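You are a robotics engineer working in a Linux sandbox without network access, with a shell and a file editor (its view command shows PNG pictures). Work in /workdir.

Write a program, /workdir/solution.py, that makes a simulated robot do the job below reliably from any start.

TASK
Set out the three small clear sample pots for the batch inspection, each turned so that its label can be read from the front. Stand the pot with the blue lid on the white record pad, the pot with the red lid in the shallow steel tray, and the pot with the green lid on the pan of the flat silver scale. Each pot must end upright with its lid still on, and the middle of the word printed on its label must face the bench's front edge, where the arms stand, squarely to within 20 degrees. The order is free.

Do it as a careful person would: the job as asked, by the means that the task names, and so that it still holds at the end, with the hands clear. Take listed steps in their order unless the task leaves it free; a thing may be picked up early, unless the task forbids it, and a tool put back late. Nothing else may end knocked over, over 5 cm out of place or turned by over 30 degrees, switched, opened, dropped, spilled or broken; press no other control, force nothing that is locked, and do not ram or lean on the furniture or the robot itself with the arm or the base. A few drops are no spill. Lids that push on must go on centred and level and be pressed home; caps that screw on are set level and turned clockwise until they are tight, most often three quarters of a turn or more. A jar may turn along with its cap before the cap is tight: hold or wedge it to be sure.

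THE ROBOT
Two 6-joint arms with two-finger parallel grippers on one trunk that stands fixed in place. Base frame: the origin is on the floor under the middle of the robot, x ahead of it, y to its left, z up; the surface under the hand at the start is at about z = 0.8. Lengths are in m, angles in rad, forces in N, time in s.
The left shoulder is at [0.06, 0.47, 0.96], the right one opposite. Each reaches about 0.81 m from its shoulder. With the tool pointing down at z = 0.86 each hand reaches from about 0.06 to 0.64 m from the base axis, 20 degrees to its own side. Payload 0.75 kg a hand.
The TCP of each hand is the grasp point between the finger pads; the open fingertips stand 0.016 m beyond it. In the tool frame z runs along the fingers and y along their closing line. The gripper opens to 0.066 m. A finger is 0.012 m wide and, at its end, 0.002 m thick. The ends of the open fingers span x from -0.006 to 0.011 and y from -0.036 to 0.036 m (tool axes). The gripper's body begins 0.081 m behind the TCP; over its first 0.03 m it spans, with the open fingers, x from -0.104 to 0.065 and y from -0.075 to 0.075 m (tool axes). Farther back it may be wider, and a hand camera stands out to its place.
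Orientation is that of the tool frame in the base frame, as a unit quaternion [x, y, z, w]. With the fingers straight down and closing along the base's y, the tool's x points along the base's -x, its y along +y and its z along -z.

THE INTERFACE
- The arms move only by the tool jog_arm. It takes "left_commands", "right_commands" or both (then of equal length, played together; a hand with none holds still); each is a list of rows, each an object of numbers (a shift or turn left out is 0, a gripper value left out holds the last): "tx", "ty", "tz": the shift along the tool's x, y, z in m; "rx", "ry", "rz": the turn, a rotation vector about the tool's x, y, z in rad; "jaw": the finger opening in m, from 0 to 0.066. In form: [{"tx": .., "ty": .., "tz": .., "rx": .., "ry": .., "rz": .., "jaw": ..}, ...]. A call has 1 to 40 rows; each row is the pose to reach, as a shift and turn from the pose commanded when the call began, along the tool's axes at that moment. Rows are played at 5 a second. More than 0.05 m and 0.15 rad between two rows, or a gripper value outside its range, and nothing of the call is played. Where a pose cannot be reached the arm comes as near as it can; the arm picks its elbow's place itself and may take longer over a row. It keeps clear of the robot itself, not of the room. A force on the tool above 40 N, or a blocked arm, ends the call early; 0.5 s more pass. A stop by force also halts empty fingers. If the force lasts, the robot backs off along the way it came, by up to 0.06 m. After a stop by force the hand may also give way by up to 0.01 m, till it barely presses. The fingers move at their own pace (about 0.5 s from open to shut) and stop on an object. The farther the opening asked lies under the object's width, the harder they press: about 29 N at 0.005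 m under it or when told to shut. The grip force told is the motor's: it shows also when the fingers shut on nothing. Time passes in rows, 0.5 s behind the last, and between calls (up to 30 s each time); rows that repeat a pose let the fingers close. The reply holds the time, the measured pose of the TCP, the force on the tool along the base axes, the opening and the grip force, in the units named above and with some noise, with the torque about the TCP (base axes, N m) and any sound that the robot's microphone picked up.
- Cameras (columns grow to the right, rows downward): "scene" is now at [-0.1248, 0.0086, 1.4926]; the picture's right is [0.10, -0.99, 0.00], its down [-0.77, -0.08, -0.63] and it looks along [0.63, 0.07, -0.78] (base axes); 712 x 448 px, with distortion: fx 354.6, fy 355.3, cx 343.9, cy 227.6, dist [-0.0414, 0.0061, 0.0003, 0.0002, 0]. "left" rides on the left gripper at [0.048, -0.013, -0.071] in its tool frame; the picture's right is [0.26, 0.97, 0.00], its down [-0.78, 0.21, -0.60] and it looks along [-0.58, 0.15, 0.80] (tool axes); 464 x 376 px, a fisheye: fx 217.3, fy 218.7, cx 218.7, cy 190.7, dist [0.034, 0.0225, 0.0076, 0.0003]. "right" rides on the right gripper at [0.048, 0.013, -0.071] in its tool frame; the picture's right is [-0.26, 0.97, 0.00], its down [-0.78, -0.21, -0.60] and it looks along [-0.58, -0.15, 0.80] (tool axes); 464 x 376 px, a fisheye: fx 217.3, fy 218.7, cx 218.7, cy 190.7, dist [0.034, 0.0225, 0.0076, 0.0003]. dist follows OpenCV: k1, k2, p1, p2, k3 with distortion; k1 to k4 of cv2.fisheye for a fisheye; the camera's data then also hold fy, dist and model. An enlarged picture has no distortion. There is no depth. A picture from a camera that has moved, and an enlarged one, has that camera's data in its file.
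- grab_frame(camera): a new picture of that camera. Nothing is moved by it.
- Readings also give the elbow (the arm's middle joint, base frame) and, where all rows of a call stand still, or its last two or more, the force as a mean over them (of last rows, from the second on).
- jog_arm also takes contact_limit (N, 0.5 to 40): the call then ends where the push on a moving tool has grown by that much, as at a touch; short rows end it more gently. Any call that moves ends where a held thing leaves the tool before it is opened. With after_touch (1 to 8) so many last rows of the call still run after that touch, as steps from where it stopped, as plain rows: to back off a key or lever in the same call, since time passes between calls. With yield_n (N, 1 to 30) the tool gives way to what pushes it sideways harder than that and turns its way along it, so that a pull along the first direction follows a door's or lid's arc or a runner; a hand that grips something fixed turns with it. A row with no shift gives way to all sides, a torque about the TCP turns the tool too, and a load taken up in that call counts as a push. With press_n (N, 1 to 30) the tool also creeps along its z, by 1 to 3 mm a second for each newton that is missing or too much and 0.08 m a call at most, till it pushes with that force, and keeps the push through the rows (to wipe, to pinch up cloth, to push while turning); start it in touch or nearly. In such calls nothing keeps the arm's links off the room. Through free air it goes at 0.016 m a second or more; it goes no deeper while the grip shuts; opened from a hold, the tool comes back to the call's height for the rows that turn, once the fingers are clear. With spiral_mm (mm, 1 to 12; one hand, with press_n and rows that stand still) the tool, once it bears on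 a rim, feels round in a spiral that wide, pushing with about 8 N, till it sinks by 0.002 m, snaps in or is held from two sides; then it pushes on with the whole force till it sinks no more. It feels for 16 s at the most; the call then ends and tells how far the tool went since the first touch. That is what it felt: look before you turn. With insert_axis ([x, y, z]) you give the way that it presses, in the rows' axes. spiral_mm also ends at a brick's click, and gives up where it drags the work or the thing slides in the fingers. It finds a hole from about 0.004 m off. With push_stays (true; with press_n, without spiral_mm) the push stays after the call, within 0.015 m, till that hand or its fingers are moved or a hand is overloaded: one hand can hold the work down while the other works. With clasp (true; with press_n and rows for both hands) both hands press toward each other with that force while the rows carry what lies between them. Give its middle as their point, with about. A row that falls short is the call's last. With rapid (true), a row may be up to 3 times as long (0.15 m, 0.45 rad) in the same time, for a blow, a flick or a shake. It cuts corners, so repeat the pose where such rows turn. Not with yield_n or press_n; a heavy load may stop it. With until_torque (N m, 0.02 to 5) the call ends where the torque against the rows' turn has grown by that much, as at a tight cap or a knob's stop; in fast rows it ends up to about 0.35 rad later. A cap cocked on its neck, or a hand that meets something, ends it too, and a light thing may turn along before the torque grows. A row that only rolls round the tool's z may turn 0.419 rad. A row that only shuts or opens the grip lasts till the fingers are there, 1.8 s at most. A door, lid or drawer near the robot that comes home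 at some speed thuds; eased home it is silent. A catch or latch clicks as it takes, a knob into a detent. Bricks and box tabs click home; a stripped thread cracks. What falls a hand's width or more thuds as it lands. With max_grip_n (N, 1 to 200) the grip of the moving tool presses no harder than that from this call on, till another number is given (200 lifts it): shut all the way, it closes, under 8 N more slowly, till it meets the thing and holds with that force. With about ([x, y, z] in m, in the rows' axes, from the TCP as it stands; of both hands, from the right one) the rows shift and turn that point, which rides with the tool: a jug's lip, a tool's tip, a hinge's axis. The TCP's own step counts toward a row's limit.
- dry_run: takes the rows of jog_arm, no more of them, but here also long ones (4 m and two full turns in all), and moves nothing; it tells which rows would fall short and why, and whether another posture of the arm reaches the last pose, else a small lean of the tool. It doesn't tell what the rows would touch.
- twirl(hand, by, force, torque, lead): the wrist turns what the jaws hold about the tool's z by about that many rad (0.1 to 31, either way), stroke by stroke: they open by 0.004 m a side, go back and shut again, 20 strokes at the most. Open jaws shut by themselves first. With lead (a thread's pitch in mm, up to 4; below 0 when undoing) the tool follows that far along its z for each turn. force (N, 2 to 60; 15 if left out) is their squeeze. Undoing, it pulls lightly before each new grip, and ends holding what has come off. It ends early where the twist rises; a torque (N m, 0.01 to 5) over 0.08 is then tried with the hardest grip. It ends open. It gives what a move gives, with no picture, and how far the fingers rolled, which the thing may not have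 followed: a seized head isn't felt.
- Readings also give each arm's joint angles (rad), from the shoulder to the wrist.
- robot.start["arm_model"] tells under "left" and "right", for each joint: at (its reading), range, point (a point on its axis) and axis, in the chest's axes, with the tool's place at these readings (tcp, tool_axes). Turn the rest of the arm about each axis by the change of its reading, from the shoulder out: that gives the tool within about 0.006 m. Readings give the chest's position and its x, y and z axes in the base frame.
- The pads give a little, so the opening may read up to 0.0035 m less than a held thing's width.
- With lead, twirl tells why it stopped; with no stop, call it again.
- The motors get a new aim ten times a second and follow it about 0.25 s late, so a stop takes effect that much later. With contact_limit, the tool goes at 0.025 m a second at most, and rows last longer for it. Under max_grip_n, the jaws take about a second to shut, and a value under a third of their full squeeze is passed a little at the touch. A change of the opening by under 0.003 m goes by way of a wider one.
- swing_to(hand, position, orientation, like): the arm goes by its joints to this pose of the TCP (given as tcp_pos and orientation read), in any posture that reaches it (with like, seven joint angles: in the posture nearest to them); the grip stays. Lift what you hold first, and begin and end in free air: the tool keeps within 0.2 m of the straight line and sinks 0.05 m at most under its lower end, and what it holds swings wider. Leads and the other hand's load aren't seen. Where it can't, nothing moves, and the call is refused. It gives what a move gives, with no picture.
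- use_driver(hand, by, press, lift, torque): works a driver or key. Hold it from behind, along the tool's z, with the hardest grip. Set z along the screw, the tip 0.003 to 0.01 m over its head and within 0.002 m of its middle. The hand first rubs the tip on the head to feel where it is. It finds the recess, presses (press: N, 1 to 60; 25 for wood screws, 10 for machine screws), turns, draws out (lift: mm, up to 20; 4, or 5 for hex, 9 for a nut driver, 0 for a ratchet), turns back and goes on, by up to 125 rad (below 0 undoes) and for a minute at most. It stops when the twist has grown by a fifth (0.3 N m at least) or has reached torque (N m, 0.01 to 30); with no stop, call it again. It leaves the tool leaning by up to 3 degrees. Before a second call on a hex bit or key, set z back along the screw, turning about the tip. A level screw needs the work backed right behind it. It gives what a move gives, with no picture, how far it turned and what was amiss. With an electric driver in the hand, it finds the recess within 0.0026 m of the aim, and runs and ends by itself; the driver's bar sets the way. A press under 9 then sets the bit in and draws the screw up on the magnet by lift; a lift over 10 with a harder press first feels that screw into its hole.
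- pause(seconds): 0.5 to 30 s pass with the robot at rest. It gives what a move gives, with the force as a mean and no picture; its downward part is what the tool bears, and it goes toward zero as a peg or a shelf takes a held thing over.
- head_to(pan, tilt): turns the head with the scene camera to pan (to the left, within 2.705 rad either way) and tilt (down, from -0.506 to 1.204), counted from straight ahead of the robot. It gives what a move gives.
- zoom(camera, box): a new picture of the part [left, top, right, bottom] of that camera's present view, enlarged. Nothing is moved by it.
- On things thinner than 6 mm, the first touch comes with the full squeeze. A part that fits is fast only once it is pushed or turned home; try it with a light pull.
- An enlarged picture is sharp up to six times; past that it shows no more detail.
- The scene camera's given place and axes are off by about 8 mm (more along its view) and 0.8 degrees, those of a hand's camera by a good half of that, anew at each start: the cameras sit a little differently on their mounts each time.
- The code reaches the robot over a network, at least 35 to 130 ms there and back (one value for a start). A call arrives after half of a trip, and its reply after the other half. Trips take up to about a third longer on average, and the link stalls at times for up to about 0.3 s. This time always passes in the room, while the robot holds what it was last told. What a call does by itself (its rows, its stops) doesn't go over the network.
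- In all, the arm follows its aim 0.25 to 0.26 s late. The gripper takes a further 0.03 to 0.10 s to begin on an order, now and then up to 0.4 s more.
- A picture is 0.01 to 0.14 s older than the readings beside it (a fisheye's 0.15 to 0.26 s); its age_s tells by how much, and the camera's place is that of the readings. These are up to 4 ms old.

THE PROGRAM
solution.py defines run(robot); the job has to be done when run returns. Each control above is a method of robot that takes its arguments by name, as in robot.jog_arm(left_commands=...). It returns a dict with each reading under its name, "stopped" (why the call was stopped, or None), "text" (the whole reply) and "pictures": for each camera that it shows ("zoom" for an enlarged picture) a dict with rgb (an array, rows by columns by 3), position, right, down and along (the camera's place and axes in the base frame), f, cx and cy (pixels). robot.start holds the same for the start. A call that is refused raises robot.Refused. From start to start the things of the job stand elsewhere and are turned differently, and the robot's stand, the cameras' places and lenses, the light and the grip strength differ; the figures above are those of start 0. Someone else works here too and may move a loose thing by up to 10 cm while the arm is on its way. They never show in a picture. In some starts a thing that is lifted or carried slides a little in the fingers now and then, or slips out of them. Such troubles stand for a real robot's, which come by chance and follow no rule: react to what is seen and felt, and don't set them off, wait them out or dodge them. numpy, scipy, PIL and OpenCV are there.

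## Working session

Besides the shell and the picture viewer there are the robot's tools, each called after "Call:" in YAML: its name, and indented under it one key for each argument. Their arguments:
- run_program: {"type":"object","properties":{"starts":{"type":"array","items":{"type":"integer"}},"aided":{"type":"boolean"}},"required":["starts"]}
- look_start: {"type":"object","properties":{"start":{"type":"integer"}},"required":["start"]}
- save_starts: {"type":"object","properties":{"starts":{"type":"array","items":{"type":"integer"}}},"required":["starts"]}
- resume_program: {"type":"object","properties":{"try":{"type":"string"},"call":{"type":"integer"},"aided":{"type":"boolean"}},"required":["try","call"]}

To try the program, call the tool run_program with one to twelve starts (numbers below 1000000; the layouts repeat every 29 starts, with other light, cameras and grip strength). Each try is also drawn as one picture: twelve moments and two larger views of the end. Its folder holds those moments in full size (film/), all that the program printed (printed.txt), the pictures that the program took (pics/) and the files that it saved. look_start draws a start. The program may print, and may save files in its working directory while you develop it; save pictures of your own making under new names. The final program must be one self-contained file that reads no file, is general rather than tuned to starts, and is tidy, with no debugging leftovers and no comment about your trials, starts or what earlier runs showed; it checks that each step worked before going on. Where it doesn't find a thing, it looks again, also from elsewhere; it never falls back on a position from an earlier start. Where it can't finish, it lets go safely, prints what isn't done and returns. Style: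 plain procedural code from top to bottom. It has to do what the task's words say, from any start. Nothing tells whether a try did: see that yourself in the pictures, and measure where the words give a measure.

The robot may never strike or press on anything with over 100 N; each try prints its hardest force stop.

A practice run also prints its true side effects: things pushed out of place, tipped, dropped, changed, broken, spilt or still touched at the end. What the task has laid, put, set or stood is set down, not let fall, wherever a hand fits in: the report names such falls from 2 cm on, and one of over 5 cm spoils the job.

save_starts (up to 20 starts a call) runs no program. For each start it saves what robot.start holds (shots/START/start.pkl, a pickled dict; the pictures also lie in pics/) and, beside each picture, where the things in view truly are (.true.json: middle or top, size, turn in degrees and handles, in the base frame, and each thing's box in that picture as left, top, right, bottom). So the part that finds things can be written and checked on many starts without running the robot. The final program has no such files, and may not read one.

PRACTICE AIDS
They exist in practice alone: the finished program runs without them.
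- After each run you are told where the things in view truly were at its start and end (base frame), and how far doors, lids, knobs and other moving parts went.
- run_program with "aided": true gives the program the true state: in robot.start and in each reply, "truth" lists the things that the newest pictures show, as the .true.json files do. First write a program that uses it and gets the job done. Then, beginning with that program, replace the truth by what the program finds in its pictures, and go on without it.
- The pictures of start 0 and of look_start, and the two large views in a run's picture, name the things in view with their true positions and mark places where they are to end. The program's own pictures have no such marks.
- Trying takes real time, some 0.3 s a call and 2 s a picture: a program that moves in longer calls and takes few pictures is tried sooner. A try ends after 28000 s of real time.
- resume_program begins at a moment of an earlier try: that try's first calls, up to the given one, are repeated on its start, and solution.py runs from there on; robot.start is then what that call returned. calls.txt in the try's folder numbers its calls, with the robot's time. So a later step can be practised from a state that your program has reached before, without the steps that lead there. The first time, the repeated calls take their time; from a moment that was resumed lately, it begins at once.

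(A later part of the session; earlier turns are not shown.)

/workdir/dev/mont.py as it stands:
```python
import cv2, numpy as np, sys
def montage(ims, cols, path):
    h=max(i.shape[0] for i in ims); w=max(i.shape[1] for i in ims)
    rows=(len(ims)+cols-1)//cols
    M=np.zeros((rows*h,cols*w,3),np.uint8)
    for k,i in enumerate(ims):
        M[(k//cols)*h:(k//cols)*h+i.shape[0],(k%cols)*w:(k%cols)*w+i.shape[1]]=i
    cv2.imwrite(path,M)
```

Call:
run_program:
  starts: [0]
  aided: true

```text
start 0: the program ran to its end; ended at 10 s after 16 calls; force stops 0; side effects: none; picture: runs/003_start0/film.png
truly, at the start (base frame, m): retain pot middle [0.48, 0.15, 0.841], turned -35.0 degrees; batch record pad middle [0.296, 0.15, 0.804], turned 153.0 degrees; reject pot middle [0.52, -0.04, 0.841], turned -145.0 degrees; steel tray middle [0.364, -0.05, 0.809], turned 57.0 degrees; quality sample pot middle [0.575, -0.157, 0.841], turned -35.0 degrees; check scale pan top [0.388, -0.26, 0.818], turned -90.0 degrees; blue pot lid middle [0.48, 0.15, 0.879], turned -35.0 degrees; green capped syringe middle [0.575, 0.17, 0.837], turned -90.0 degrees; grey capped syringe middle [0.575, 0.195, 0.837], turned -90.0 degrees; blue sample rack middle [0.575, 0.22, 0.817], turned -90.0 degrees; red pot lid middle [0.52, -0.04, 0.879], turned -145.0 degrees; check scale middle [0.37, -0.26, 0.809], turned -90.0 degrees; check scale tare button middle [0.284, -0.315, 0.819], slid to -0.0 (shut 0.0, open 0.002); green pot lid middle [0.575, -0.157, 0.879], turned -35.0 degrees; syringe middle [0.733, 0.083, 0.884], turned -90.0 degrees; syringe middle [0.733, 0.049, 0.884], turned -90.0 degrees
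truly, at the end (base frame, m): retain pot middle [0.48, 0.15, 0.841], turned -35.0 degrees; batch record pad middle [0.296, 0.15, 0.804], turned 153.0 degrees; reject pot middle [0.52, -0.04, 0.841], turned -145.0 degrees; steel tray middle [0.364, -0.05, 0.809], turned 57.0 degrees; quality sample pot middle [0.575, -0.157, 0.841], turned -35.0 degrees; check scale pan top [0.388, -0.26, 0.818], turned -90.0 degrees; blue pot lid middle [0.48, 0.15, 0.879], turned -35.0 degrees; green capped syringe middle [0.575, 0.17, 0.837], turned -90.0 degrees; grey capped syringe middle [0.575, 0.195, 0.837], turned -90.0 degrees; blue sample rack middle [0.575, 0.22, 0.817], turned -90.0 degrees; red pot lid middle [0.52, -0.04, 0.879], turned -145.0 degrees; syringe middle [0.733, 0.152, 0.884], turned -90.0 degrees; syringe middle [0.733, 0.118, 0.884], turned -90.0 degrees; syringe middle [0.733, 0.083, 0.884], turned -90.0 degrees; syringe middle [0.743, 0.135, 0.884], turned -90.0 degrees; syringe middle [0.743, 0.1, 0.884], turned -90.0 degrees
truly, parts that move: check scale tare button slides from 0 (shut) to 2 (open) mm: -0 at the start, -0 to -0 on the way, -0 at the end; green start button slides from 0 (shut) to 4 (open) mm: -0 at the start, -0 to -0 on the way, -0 at the end; row lifter switch turns from -45 (shut) to 45 (open) degrees: 45 at the start, 45 to 45 on the way, 45 at the end; red emergency stop button slides from 0 (shut) to 7 (open) mm: 0 at the start, 0 to 0 on the way, 0 at the end; nest stops switch turns from -45 (shut) to 45 (open) degrees: -45 at the start, -45 to -45 on the way, -45 at the end; blue reset button slides from 0 (shut) to 4 (open) mm: -0 at the start, -0 to -0 on the way, -0 at the end; front belt switch turns from -50 (shut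) to 50 (open) degrees: 0 at the start, 0 to 0 on the way, 0 at the end
   ]), 'down': array([-0.7628,  0.0009, -0.6466]), 'along': array([ 0.6466, -0.0008, -0.7628]), 'f': 1324.3, 'cx': 280.5, 'cy': 102.9, 'age_s': 0.046, 'rgb': (449, 712, 3)}
--- scale
3.17 times; it has an f, cx and cy of its own
{'position': array([-1.2300e-01, -1.0000e-04,  1.4945e+00]), 'right': array([-0.0012, -1.    ,  0.    ]), 'down': array([-0.7628,  0.0009, -0.6466]), 'along': array([ 0.6466, -0.0008, -0.7628]), 'f': 1125.3, 'cx': 9.0, 'cy': 126.7, 'age_s': 0.047, 'rgb': (449, 712, 3)}
--- all
2.07 times; it has an f, cx and cy of its own
{'position': array([-1.2300e-01, -1.0000e-04,  1.4945e+00]), 'right': array([-0.0012, -1.    ,  0.    ]), 'down': array([-0.7628,  0.0009, -0.6466]), 'along': array([ 0.6466, -0.0008, -0.7628]), 'f': 732.3, 'cx': 300.4, 'cy': 209.0, 'age_s': 0.033, 'rgb': (449, 712, 3)}
--- swl
t: 8.2
left_tcp_pos: [0.4786, 0.1539, 0.954]
left_orientation: [0.0, 1.0, 0.006, -0.009]
left_force: [-18.1, 14.5, -3.1]
left_torque: [0.13, 0.03, -0.03]
left_finger_gap: 0.0656
left_grasp_force: 0.1
left_joint angles: [0.646, 0.649, 0.0, 0.953, 0.002, 1.56, 0.646]
left_elbow: [0.2421, 0.3305, 1.1628]
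right_tcp_pos: [0.2525, -0.4995, 1.0761]
right_orientation: [0.002, 1.0, 0.002, -0.008]
right_force: [9.7, -0.3, 2.6]
right_torque: [-0.03, -0.31, -0.04]
right_finger_gap: 0.066
right_grasp_force: 0.0
right_joint angles: [-0.152, -0.532, 0.0, 2.012, 0.002, 1.679, -0.148]
right_elbow: [-0.0402, -0.456, 1.252]
chest position: [0.0, -0.0, 0.9599]
chest axes: [[1.0, -0.0001, 0.0], [0.0001, 1.0, 0.0], [0.0, 0.0, 1.0]]
head pan, tilt: [-0.002, 0.867]
--- left
taken
--- jog
t: 9.5
left_tcp_pos: [0.4795, 0.1529, 0.9166]
left_orientation: [0.001, 1.0, 0.003, -0.004]
left_force: [2.2, -0.6, 5.6]
left_torque: [0.29, 0.24, -0.06]
left_finger_gap: 0.0656
left_grasp_force: 0.0
left_joint angles: [0.648, 0.661, 0.0, 1.058, 0.002, 1.435, 0.646]
left_elbow: [0.2421, 0.3291, 1.1615]
right_tcp_pos: [0.2523, -0.4994, 1.076]
right_orientation: [0.002, 1.0, 0.002, -0.009]
right_force: [7.8, -0.5, 2.9]
right_torque: [0.03, -0.28, -0.02]
right_finger_gap: 0.066
right_grasp_force: 0.1
right_joint angles: [-0.154, -0.532, 0.0, 2.012, 0.002, 1.679, -0.148]
right_elbow: [-0.0402, -0.456, 1.252]
left joints allow a turn about the tool's z of: [3.665, -2.269]
chest position: [0.0, -0.0, 0.9599]
chest axes: [[1.0, 0.0, 0.0], [0.0, 1.0, 0.0], [0.0, 0.0, 1.0]]
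head pan, tilt: [-0.002, 0.867]
dict_keys([])
--- left
taken
--- leftz
1.56 times; it has an f, cx and cy of its own
```

```bash
cd /workdir; ls -R runs/003_start0 | head -60; cat runs/003_start0/calls.txt; grep -n "times\|^{" runs/003_start0/printed.txt | cut -c1-400; python3 - <<'E'
import sys; sys.path.insert(0,'dev')
from mont import *
import glob
fs=sorted(glob.glob('runs/003_start0/pics/*.png')); print(fs)
z=[cv2.imread(f) for f in fs if 'zoom' in f]
montage(z[:6],2,'dev/m1.png')
E
```

```text
runs/003_start0:
calls.txt
film
film.png
log.pkl
pics
printed.txt
solution.py

runs/003_start0/film:
00_0s.png
01_0s.png
02_5s.png
03_5s.png
04_5s.png
05_5s.png
06_5s.png
07_5s.png
08_5s.png
09_5s.png
10_10s.png
11_10s.png

runs/003_start0/pics:
000_left.json
000_left.png
000_right.json
000_right.png
000_scene.json
000_scene.png
005_scene.json
005_scene.png
006_zoom.json
006_zoom.png
007_zoom.json
007_zoom.png
008_zoom.json
008_zoom.png
009_zoom.json
009_zoom.png
010_zoom.json
010_zoom.png
011_zoom.json
011_zoom.png
012_zoom.json
012_zoom.png
014_left.json
014_left.png
016_left.json
016_left.png
017_zoom.json
017_zoom.png
1 1.8 s swing_to
2 3.9 s swing_to
3 5.1 s head_to
4 5.2 s grab_frame
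5 5.3 s zoom
6 5.4 s zoom
7 5.5 s zoom
8 5.7 s zoom
9 5.8 s zoom
10 5.9 s zoom
11 6.0 s zoom
12 8.2 s swing_to
13 8.3 s grab_frame
14 9.5 s jog_arm
15 9.6 s grab_frame
16 9.7 s zoom
68:7.47 times; it has an f, cx and cy of its own
69:{'position': array([-1.2300e-01, -1.0000e-04,  1.4945e+00]), 'right': array([-0.0012, -1.    ,  0.    ]), 'down': array([-0.7628,  0.0009, -0.6466]), 'along': array([ 0.6466, -0.0008, -0.7628]), 'f': 2650.5, 'cx': 812.4, 'cy': 341.2, 'age_s': 0.032, 'rgb': (449, 712, 3)}
71:7.49 times; it has an f, cx and cy of its own
72:{'position': array([-1.2300e-01, -1.0000e-04,  1.4945e+00]), 'right': array([-0.0012, -1.    ,  0.    ]), 'down': array([-0.7628,  0.0009, -0.6466]), 'along': array([ 0.6466, -0.0008, -0.7628]), 'f': 2654.4, 'cx': 242.8, 'cy': 423.3, 'age_s': 0.042, 'rgb': (449, 712, 3)}
74:7.46 times; it has an f, cx and cy of its own
75:{'position': array([-1.2300e-01, -1.0000e-04,  1.4945e+00]), 'right': array([-0.0012, -1.    ,  0.    ]), 'down': array([-0.7628,  0.0009, -0.6466]), 'along': array([ 0.6466, -0.0008, -0.7628]), 'f': 2646.7, 'cx': -79.0, 'cy': 535.4, 'age_s': 0.029, 'rgb': (449, 712, 3)}
77:3.72 times; it has an f, cx and cy of its own
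78:{'position': array([-1.2300e-01, -1.0000e-04,  1.4945e+00]), 'right': array([-0.0012, -1.    ,  0.    ]), 'down': array([-0.7628,  0.0009, -0.6466]), 'along': array([ 0.6466, -0.0008, -0.7628]), 'f': 1317.6, 'cx': 606.9, 'cy': 13.3, 'age_s': 0.026, 'rgb': (449, 712, 3)}
80:3.73 times; it has an f, cx and cy of its own
81:{'position': array([-1.2300e-01, -1.0000e-04,  1.4945e+00]), 'right': array([-0.0012, -1.    ,  0.    ]), 'down': array([-0.7628,  0.0009, -0.6466]), 'along': array([ 0.6466, -0.0008, -0.7628]), 'f': 1324.3, 'cx': 280.5, 'cy': 102.9, 'age_s': 0.046, 'rgb': (449, 712, 3)}
83:3.17 times; it has an f, cx and cy of its own
84:{'position': array([-1.2300e-01, -1.0000e-04,  1.4945e+00]), 'right': array([-0.0012, -1.    ,  0.    ]), 'down': array([-0.7628,  0.0009, -0.6466]), 'along': array([ 0.6466, -0.0008, -0.7628]), 'f': 1125.3, 'cx': 9.0, 'cy': 126.7, 'age_s': 0.047, 'rgb': (449, 712, 3)}
86:2.07 times; it has an f, cx and cy of its own
87:{'position': array([-1.2300e-01, -1.0000e-04,  1.4945e+00]), 'right': array([-0.0012, -1.    ,  0.    ]), 'down': array([-0.7628,  0.0009, -0.6466]), 'along': array([ 0.6466, -0.0008, -0.7628]), 'f': 732.3, 'cx': 300.4, 'cy': 209.0, 'age_s': 0.033, 'rgb': (449, 712, 3)}
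137:1.56 times; it has an f, cx and cy of its own
['runs/003_start0/pics/000_left.png', 'runs/003_start0/pics/000_right.png', 'runs/003_start0/pics/000_scene.png', 'runs/003_start0/pics/005_scene.png', 'runs/003_start0/pics/006_zoom.png', 'runs/003_start0/pics/007_zoom.png', 'runs/003_start0/pics/008_zoom.png', 'runs/003_start0/pics/009_zoom.png', 'runs/003_start0/pics/010_zoom.png', 'runs/003_start0/pics/011_zoom.png', 'runs/003_start0/pics/012_zoom.png', 'runs/003_start0/pics/014_left.png', 'runs/003_start0/pics/016_left.png', 'runs/003_start0/pics/017_zoom.png']
```

View /workdir/dev/m1.png

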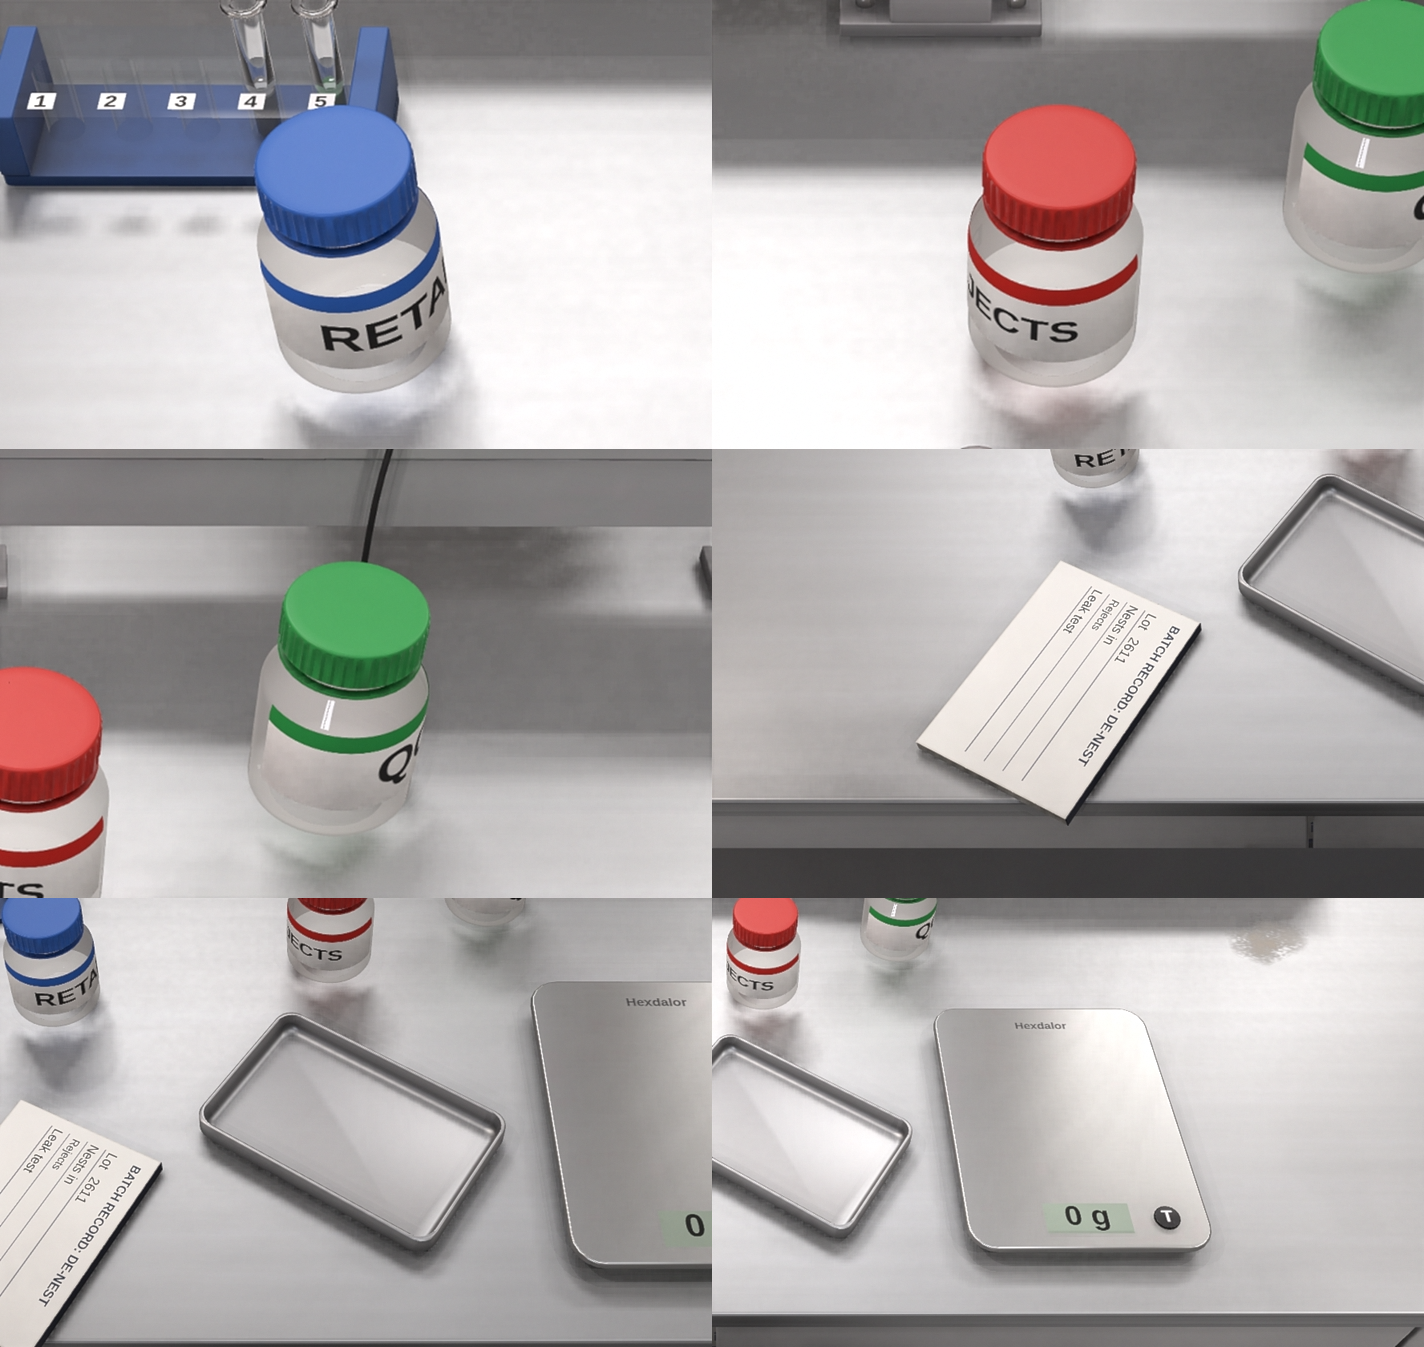

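```bash
cd /workdir; python3 - <<'E'
import sys; sys.path.insert(0,'dev')
from mont import *
d='runs/003_start0/pics/'
z=[cv2.resize(cv2.imread(d+f),None,fx=1.5,fy=1.5) for f in ['014_left.png','016_left.png','017_zoom.png']]+[cv2.imread(d+'012_zoom.png')]
montage(z,2,'dev/m1.png')
E
cat runs/003_start0/pics/017_zoom.json; sed -n 1,66p runs/003_start0/printed.txt | grep -v "^chest" | cut -c1-200 | head -24
```

```text
{"position": [0.4319, 0.1395, 0.988], "right": [-0.2553, 0.9669, 0.0068], "down": [0.7816, 0.2022, 0.5901], "along": [0.5692, 0.156, -0.8072], "f": 339.6, "cx": 228.8, "cy": 256.2, "age_s": 0.215}--- swl
t: 1.8
left_tcp_pos: [0.2534, 0.4491, 1.0769]
left_orientation: [-0.001, 1.0, 0.002, -0.004]
left_force: [10.1, -2.0, 5.0]
left_torque: [0.02, -0.35, 0.05]
left_finger_gap: 0.0656
left_grasp_force: 0.1
left_joint angles: [0.11, -0.536, 0.0, 2.012, -0.002, 1.676, 0.11]
left_elbow: [-0.041, 0.4825, 1.2484]
right_tcp_pos: [0.2667, -0.1135, 1.0656]
right_orientation: [0.0, 1.0, -0.005, -0.003]
right_force: [-3.2, -4.9, -3.4]
right_torque: [0.23, -0.22, -0.08]
right_finger_gap: 0.066
right_grasp_force: 0.0
right_joint angles: [1.045, 0.19, 0.0, 1.307, 0.002, 1.656, 1.044]
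right_elbow: [0.1176, -0.3668, 1.242]
head pan, tilt: [0.103, 0.89]
--- swr
t: 3.9
left_tcp_pos: [0.2528, 0.4495, 1.076]
left_orientation: [-0.001, 1.0, 0.002, -0.005]
left_force: [10.0, -2.7, 4.2]
```

View /workdir/dev/m1.png

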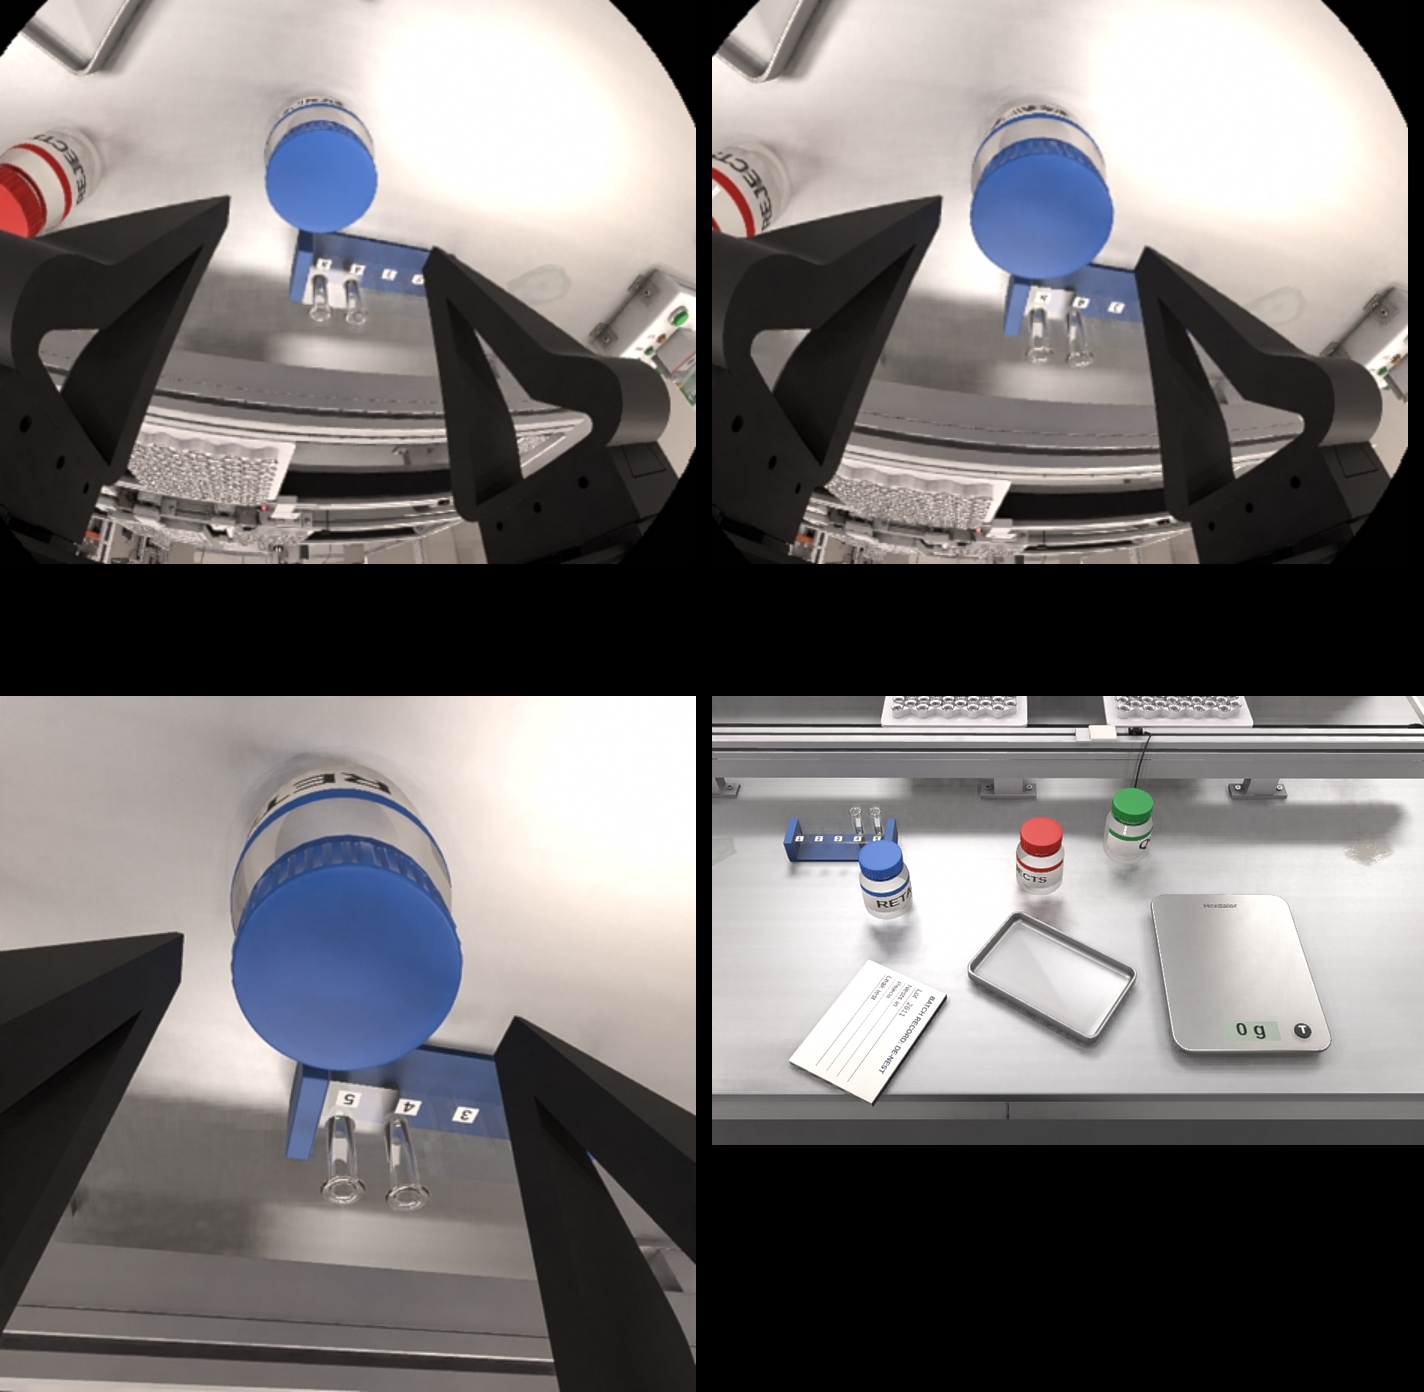

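View /workdir/runs/003_start0/film.png

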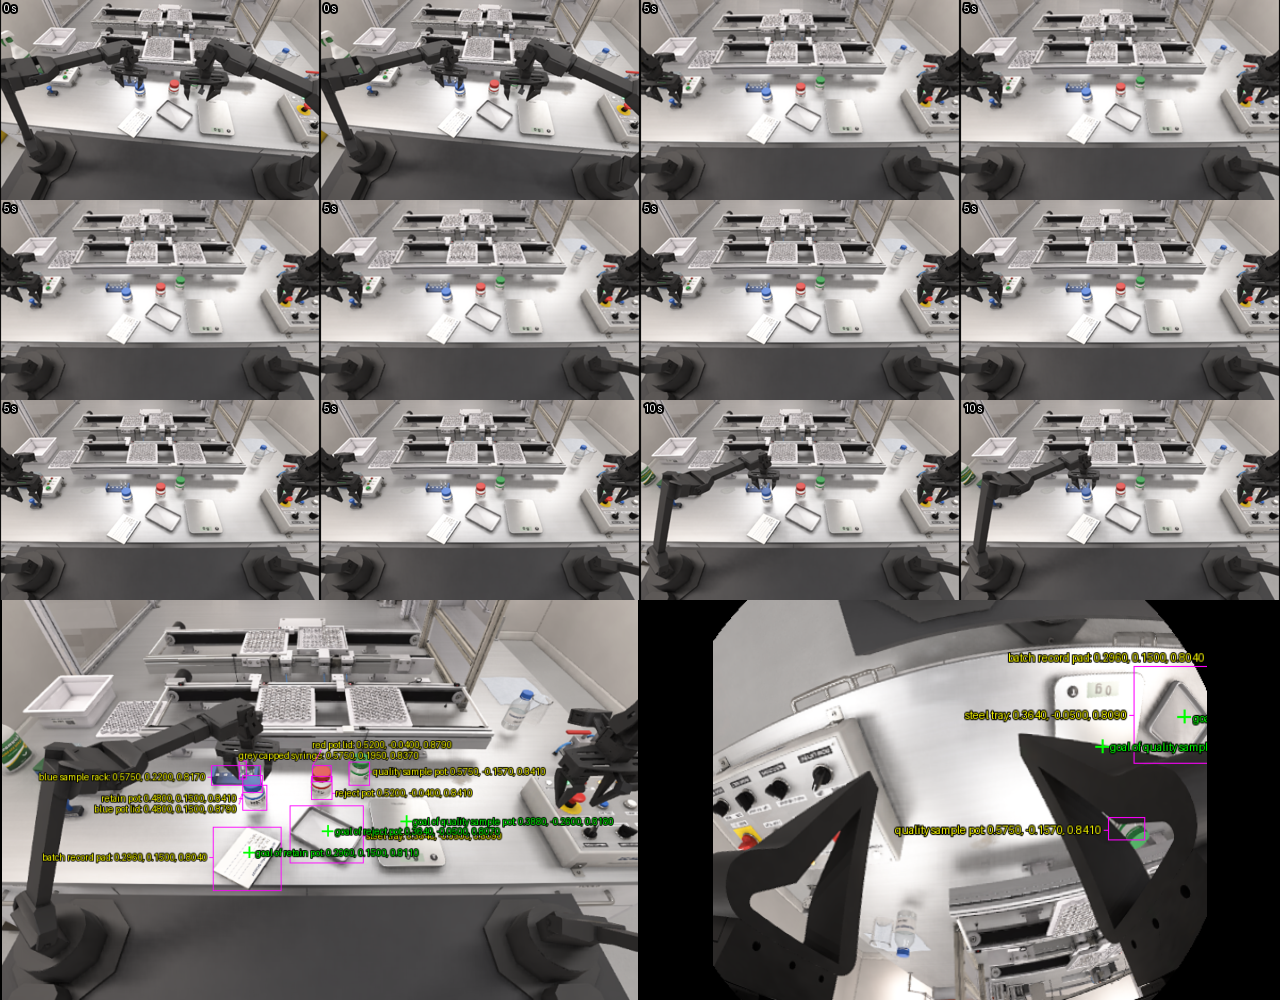

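```bash
cd /workdir; cat > dev/lib.py <<'E'
import cv2, numpy as np, json, pickle, glob, os, sys
from scipy.spatial.transform import Rotation as Rot
from mont import montage
def load(path):
    p=json.load(open(path[:-4]+'.json'))
    for k in ['position','right','down','along','dist']:
        if k in p: p[k]=np.array(p[k],float)
    p['rgb']=cv2.imread(path)[...,::-1].copy()
    return p
def truth(s):
    T={}
    for c in ['scene','left','right']:
        for t in json.load(open(f'/workdir/shots/{s%29}/pics/000_{c}.true.json'))['things']: T[t['name']]=t
    return T
def proj(p,X):
    d=np.asarray(X,float)-p['position']
    x,y,z=d@p['right'],d@p['down'],d@p['along']
    if p.get('model')=='fisheye':
        r=np.hypot(x,y)+1e-12; t=np.arctan2(r,z); k=p['dist']
        s=t*(1+k[0]*t**2+k[1]*t**4+k[2]*t**6+k[3]*t**8)/r
    else:
        s=1/z
        if p.get('model')=='radial':
            r2=(x*x+y*y)*s*s; s=s*(1+p['dist'][0]*r2+p['dist'][1]*r2*r2)
    return np.stack([p['cx']+p['f']*x*s,p['cy']+p.get('fy',p['f'])*y*s],-1)
def samp(p,X,img=None):
    uv=proj(p,X).astype(np.float32)
    return cv2.remap(p['rgb'] if img is None else img,uv[...,0],uv[...,1],cv2.INTER_LINEAR)
def circ(c,r,z,n=120):
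    a=np.linspace(0,2*np.pi,n)
    return np.c_[c[0]+r*np.cos(a),c[1]+r*np.sin(a),np.full(n,z)]
E
cd dev; python3 - <<'E'
from lib import *
ims=[]
for s in range(12):
    for h in ['left','right']:
        p=load(f'../shots/{s}/pics/000_{h}.png')
        ims.append(p['rgb'][110:220,120:340,::-1])
montage(ims,6,'m1.png')
ims=[]
for h in ['left','right']:
    A=np.array([load(f'../shots/{s}/pics/000_{h}.png')['rgb'].mean(2) for s in range(29)])
    ims.append(cv2.cvtColor(cv2.resize(np.clip(np.mean(A<70,0)*255,0,255).astype(np.uint8),None,fx=1.4,fy=1.4),cv2.COLOR_GRAY2BGR))
montage(ims,2,'m2.png')
a=cv2.imread('m1.png');b=cv2.imread('m2.png'); montage([a,b],1,'m1.png')
E
```

```text
(no output)
```

View /workdir/dev/m1.png

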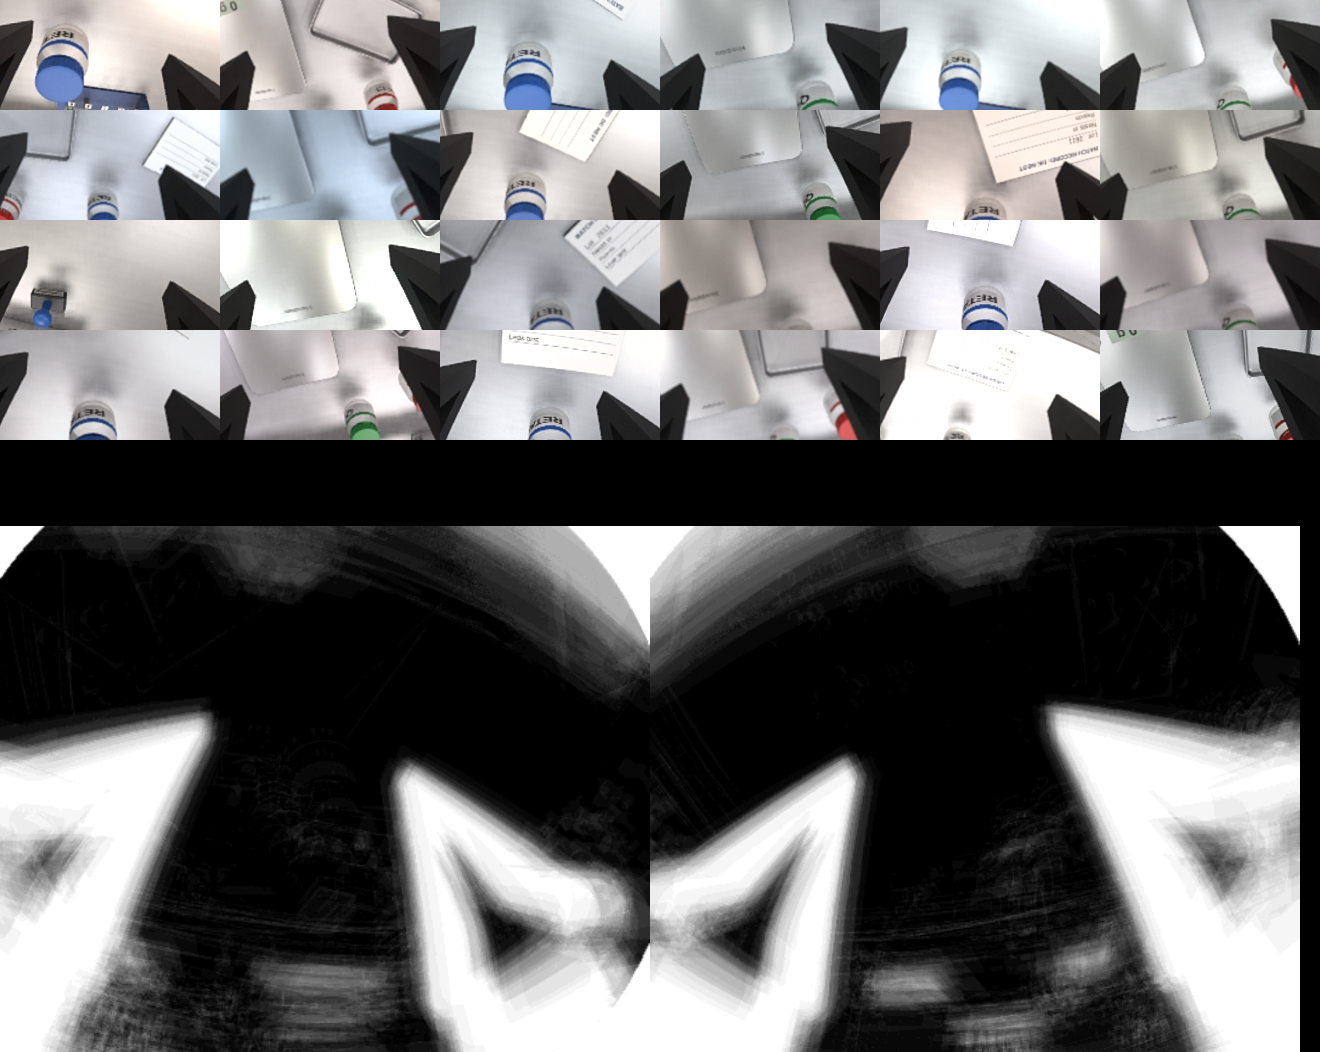

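```bash
cd /workdir/dev; python3 - <<'E'
from lib import *
np.set_printoptions(precision=4,suppress=True,linewidth=150)
for h in ['left','right']:
    out=[];cams=[]
    for s in range(29):
        d=pickle.load(open(f'../shots/{s}/start.pkl','rb'))
        p=d['pictures'][h]; R=Rot.from_quat(d[h+'_orientation']).as_matrix(); t=np.array(d[h+'_tcp_pos'])
        cams.append(np.r_[R.T@(p['position']-t),R.T@p['along'],R.T@p['right'],p['cx'],p['cy'],d[h+'_finger_gap']])
        g=cv2.GaussianBlur(p['rgb'].max(2).astype(np.float32),(0,0),.7)
        q=dict(p); q['position']=R.T@(p['position']-t)
        for k in ['right','down','along']: q[k]=R.T@p[k]
        row=[]
        for sg in [-1,1]:
            uv=proj(q,np.array([0.003,sg*0.033,0.016]))
            dirn=proj(q,np.array([0.003+0.002,sg*0.032,0.020]))-uv; dirn/=np.linalg.norm(dirn)
            x0,y0=int(uv[0])-25,int(uv[1])-25
            w=g[y0:y0+50,x0:x0+50]; th=(np.percentile(w,5)+np.percentile(w,75))/2
            m=cv2.morphologyEx((w<th).astype(np.uint8),cv2.MORPH_OPEN,np.ones((3,3)))
            n,l,st,_=cv2.connectedComponentsWithStats(m); k=1+np.argmax(st[1:,4])
            ys,xs=np.nonzero(l==k); P=np.c_[xs+x0,ys+y0]; sc=P@dirn
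            row+=list(P[sc>sc.max()-1].mean(0)-uv)
        out.append(row)
    out=np.array(out);cams=np.array(cams)
    print(h,cams.mean(0),'\n',cams.std(0)); print(np.median(out,0),out.std(0)); print(out[:12].round(1).T)
# pot profile
p=load('../runs/003_start0/pics/007_zoom.png')
from scipy.optimize import least_squares
im=cv2.resize(p['rgb'][80:410,220:470,::-1],None,fx=3.5,fy=3.5,interpolation=cv2.INTER_CUBIC)
c=np.array([.52,-.04])
uv=proj(p,np.array([.52,-.04,.886])); print(uv)
sh=np.array([1060-712,156])-uv; print(sh, sh/p['f']*57.3)
p['cx']+=sh[0];p['cy']+=sh[1]
im2=im.copy()
for r,z in [(.0255,.886),(.0255,.871),(.03,.86),(.03,.85),(.03,.84),(.03,.83),(.03,.82),(.03,.81),(.03,.80)]:
    u=(proj(p,circ(c,r,z))-[220,80]+.5)*3.5-.5
    for x in u[::2]: cv2.circle(im2,tuple(np.round(x).astype(int)),1,(255,0,0),-1)
montage([im,im2],2,'m1.png')
E
```

```text
left [  0.048   -0.0127  -0.071   -0.5764   0.1531   0.8027   0.2563   0.9666  -0.0003 218.7    190.7      0.066 ] 
 [0.0003 0.0003 0.0002 0.001  0.001  0.0007 0.0009 0.0002 0.0013 0.     0.     0.0002]
[ 1.0983 -8.9123  3.7694 -6.0538] [5.6283 5.8858 5.9633 4.6348]
[[  2.3   6.4  -3.7  -2.3   2.2   1.8  -1.5   1.9  -0.2  -2.2   7.   -5.4]
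 [-12.7  -6.8  -5.3  -9.7 -11.7 -21.2  -6.9   4.7  -4.1 -12.3  -2.6  -6.4]
 [  3.1   6.6   2.8   0.3  11.6  20.    4.8  -3.8   0.6   8.   -0.8  10.4]
 [-11.1  -3.6  -2.6  -8.8  -4.5 -12.6  -3.2   2.4  -3.3  -6.1  -2.3   0.2]]
right [  0.0481   0.0127  -0.071   -0.5769  -0.153    0.8024  -0.2561   0.9666   0.0001 218.7    190.7      0.066 ] 
 [0.0008 0.0008 0.0002 0.001  0.001  0.0007 0.0011 0.0003 0.0012 0.     0.     0.0002]
[-10.3405 -10.9837  -3.3436 -15.0016] [5.9525 4.576  6.1957 5.7334]
[[ -4.7   5.1   1.9  -4.8  -9.5 -16.1  -7.4 -11.2 -17.6 -13.3 -13.7 -10. ]
 [-11.1  -8.9 -11.9  -6.9 -12.4  -1.9  -3.4  -3.2  -8.4  -8.8 -11.  -12.4]
 [ -0.3  -5.    4.4 -17.7  -3.2  -5.5  -1.    2.6  -4.7   7.1  -7.5  -7.9]
 [-14.8  -7.4 -15.   -3.9 -14.4  -6.7  -7.3 -10.2 -14.4 -15.7 -15.8 -15.5]]
[360.8309 130.5176]
[-12.8309  25.4824] [-0.277   0.5501]
```

View /workdir/dev/m1.png

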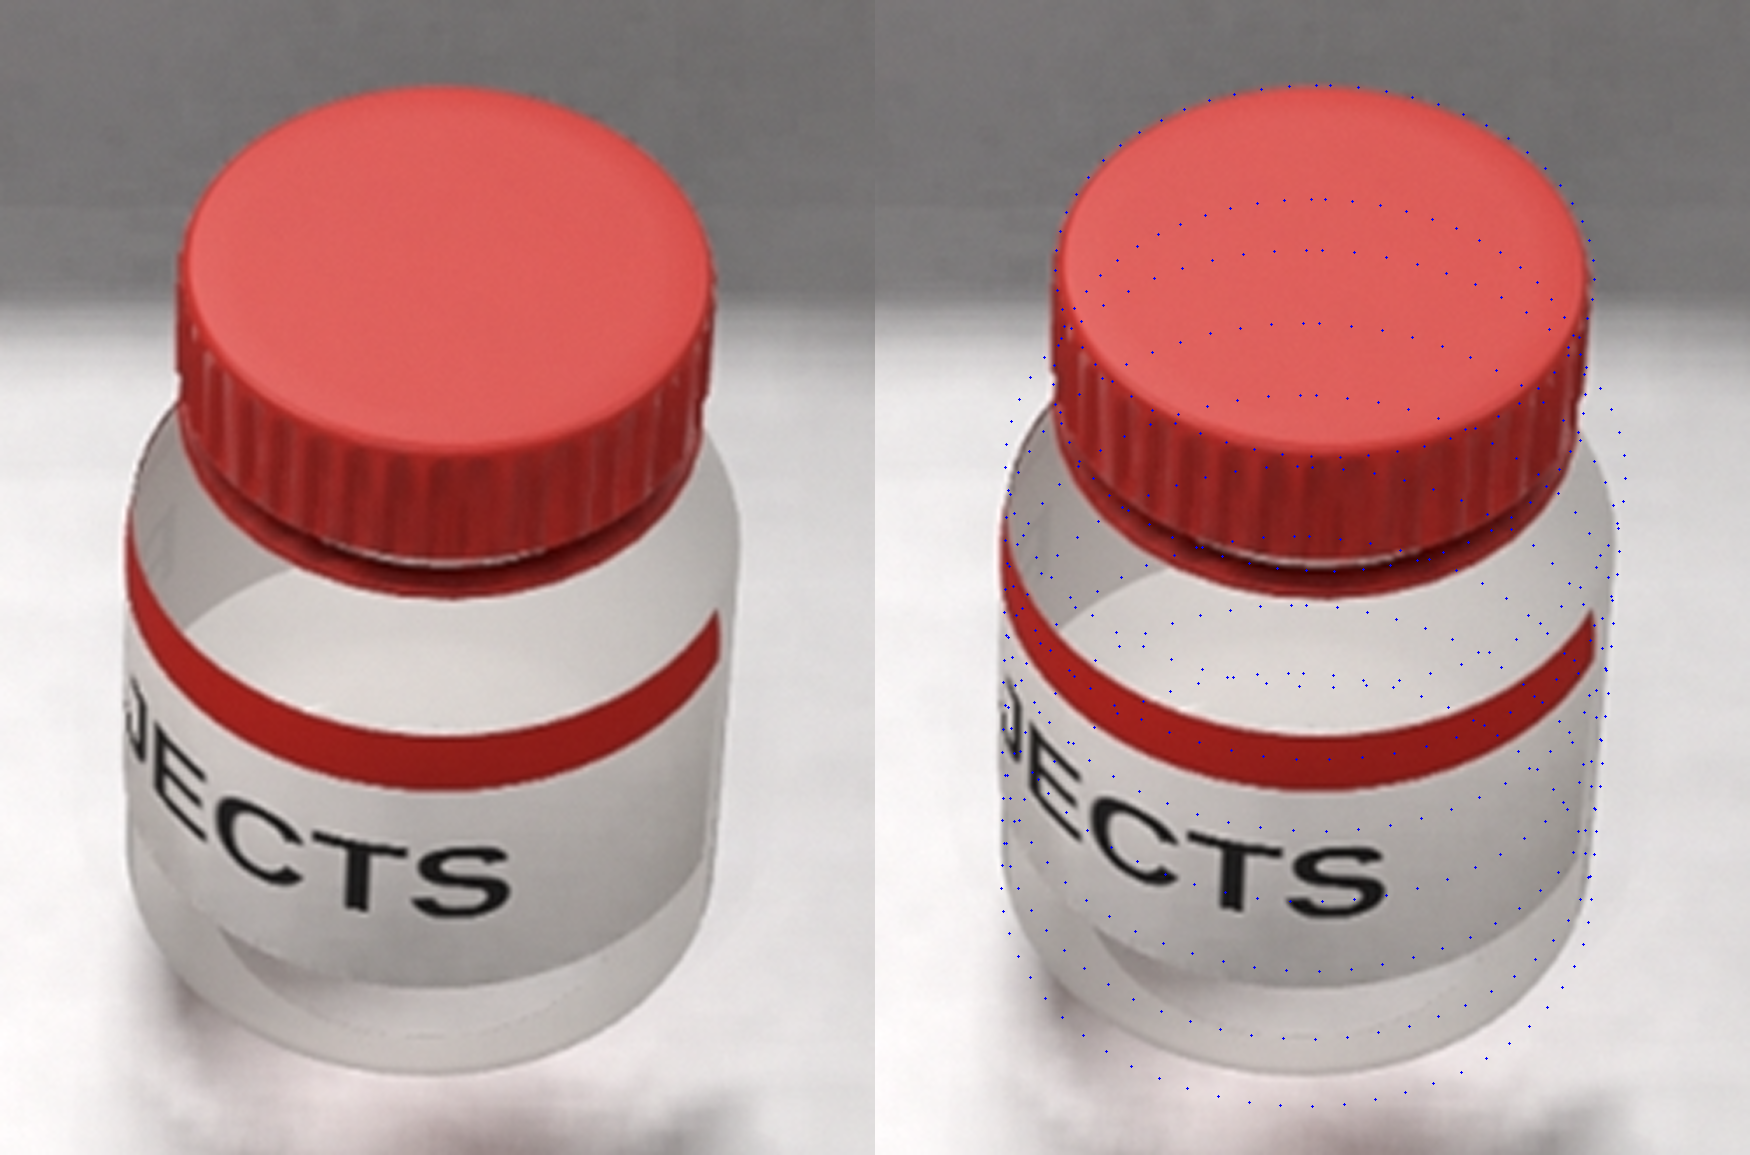

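```bash
cd /workdir; cat > solution.py <<'E'
import numpy as np, cv2, pickle
from scipy.spatial.transform import Rotation as Rot

def project(p, X):
    d=np.atleast_2d(X)-p['position']
    x,y,z=d@p['right'],d@p['down'],d@p['along']
    return np.c_[p['cx']+p['f']*x/z,p['cy']+p['f']*y/z]
def ori(az,lean):
    return Rot.from_euler('z',az,degrees=True)*Rot.from_euler('y',180-lean,degrees=True)
def run(robot):
    log=[]
    def rec(r,name):
        log.append((name,r)); return r
    rec(robot.swing_to(hand='left',position=[0.25,0.45,1.08],orientation=[0,1,0,0]),'swl')
    r=rec(robot.head_to(pan=0,tilt=0.87),'head')
    p=rec(robot.grab_frame(camera='scene'),'scene')['pictures']['scene']
    def zoom(c,h,n):
        u,v=project(p,np.array(c))[0]
        return rec(robot.zoom(camera='scene',box=[int(u-h),int(v-h),int(u+h),int(v+h)]),n)
    # side view of the fingers: closing axis along the line of sight
    pos=np.array([0.25,0.0,1.10]); v=pos-p['position']; v/=np.linalg.norm(v)
    z=np.array([0,1.,0]); y=-v; x=np.cross(y,z)
    if x[2]>0: y=-y;x=-x
    R=Rot.from_matrix(np.c_[x,y,z]); print(R.as_matrix())
    rec(robot.swing_to(hand='right',position=list(pos),orientation=list(R.as_quat())),'sw')
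    zoom(pos-0.05*z,60,'side'); zoom(pos,30,'side2')
    rec(robot.jog_arm(right_commands=[{'jaw':0.05}]*4),'jaw')
    zoom(pos,30,'side3')
    rec(robot.jog_arm(right_commands=[{'jaw':0.066}]*4),'jaw')
    R2=R*Rot.from_euler('z',90,degrees=True)
    if R2.as_matrix()[2,0]>0: R2=R*Rot.from_euler('z',-90,degrees=True)
    rec(robot.swing_to(hand='right',position=list(pos),orientation=list(R2.as_quat())),'sw')
    zoom(pos-0.05*z,60,'top'); zoom(pos,30,'top2')
    for c,az,lean in [([.52,-.04,.882],43,25),([.52,-.04,.882],43,38),([.575,-.157,.882],31,20)]:
        R=ori(az,lean)
        P=np.array(c)-0.07*R.as_matrix()[:,2]
        r=rec(robot.swing_to(hand='right',position=list(P),orientation=list(R.as_quat())),'sw')
        print(P,r['right_tcp_pos'],r['right_joint angles'])
        rec(robot.pause(seconds=0.5),'p')
        rec(robot.grab_frame(camera='right'),'pre')
        zoom(P,70,'pre')
    pickle.dump(log,open('log.pkl','wb'))
E
```

```text
(no output)
```

Call:
run_program:
  starts: [0]
  aided: true

```text
start 0: the program ran to its end; ended at 22 s after 24 calls; force stops 0; side effects: none; picture: runs/004_start0/film.png
truly, at the start (base frame, m): retain pot middle [0.48, 0.15, 0.841], turned -35.0 degrees; batch record pad middle [0.296, 0.15, 0.804], turned 153.0 degrees; reject pot middle [0.52, -0.04, 0.841], turned -145.0 degrees; steel tray middle [0.364, -0.05, 0.809], turned 57.0 degrees; quality sample pot middle [0.575, -0.157, 0.841], turned -35.0 degrees; check scale pan top [0.388, -0.26, 0.818], turned -90.0 degrees; blue pot lid middle [0.48, 0.15, 0.879], turned -35.0 degrees; green capped syringe middle [0.575, 0.17, 0.837], turned -90.0 degrees; grey capped syringe middle [0.575, 0.195, 0.837], turned -90.0 degrees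; blue sample rack middle [0.575, 0.22, 0.817], turned -90.0 degrees; red pot lid middle [0.52, -0.04, 0.879], turned -145.0 degrees; check scale middle [0.37, -0.26, 0.809], turned -90.0 degrees; check scale tare button middle [0.284, -0.315, 0.819], slid to -0.0 (shut 0.0, open 0.002); green pot lid middle [0.575, -0.157, 0.879], turned -35.0 degrees; syringe middle [0.733, 0.083, 0.884], turned -90.0 degrees; syringe middle [0.733, 0.049, 0.884], turned -90.0 degrees
truly, at the end (base frame, m): retain pot middle [0.48, 0.15, 0.841], turned -35.0 degrees; batch record pad middle [0.296, 0.15, 0.804], turned 153.0 degrees; reject pot middle [0.52, -0.04, 0.841], turned -145.0 degrees; steel tray middle [0.364, -0.05, 0.809], turned 57.0 degrees; quality sample pot middle [0.575, -0.157, 0.841], turned -35.0 degrees; check scale pan top [0.388, -0.26, 0.818], turned -90.0 degrees; green pot lid middle [0.575, -0.157, 0.879], turned -35.0 degrees; red pot lid middle [0.52, -0.04, 0.879], turned -145.0 degrees; syringe middle [0.733, -0.158, 0.884], turned -90.0 degrees; syringe middle [0.733, -0.192, 0.884], turned -90.0 degrees; syringe middle [0.743, -0.175, 0.884], turned -90.0 degrees; syringe middle [0.753, -0.158, 0.884], turned -90.0 degrees; syringe middle [0.753, -0.192, 0.884], turned -90.0 degrees; syringe middle [0.743, -0.244, 0.884], turned -90.0 degrees; syringe middle [0.763, -0.175, 0.884], turned -90.0 degrees; syringe middle [0.763, -0.209, 0.884], turned -90.0 degrees
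truly, parts that move: check scale tare button slides from 0 (shut) to 2 (open) mm: -0 at the start, -0 to -0 on the way, -0 at the end; green start button slides from 0 (shut) to 4 (open) mm: -0 at the start, -0 to -0 on the way, -0 at the end; leak tester lid turns from 0 (shut) to 105 (open) degrees: -0 at the start, -0 to -0 on the way, -0 at the end
[[-7.26184998e-01 -6.87499344e-01  0.00000000e+00]
 [ 0.00000000e+00 -2.77555756e-17  1.00000000e+00]
 [-6.87499344e-01  7.26184998e-01 -2.77555756e-17]]
[ 0.49836416 -0.06017575  0.94544155] [0.4957, -0.0614, 0.9373] [0.754, 0.609, 0.0, 1.14, 0.0, 0.974, -0.003]
[ 0.48848136 -0.06939161  0.93716075] [0.4867, -0.0704, 0.909] [0.752, 0.501, 0.0, 1.487, -0.002, 0.548, 0.002]
[ 0.55447821 -0.16933074  0.94777848] [0.5509, -0.1694, 0.9395] [0.55, 0.579, 0.0, 1.159, -0.002, 1.066, 0.005]
```

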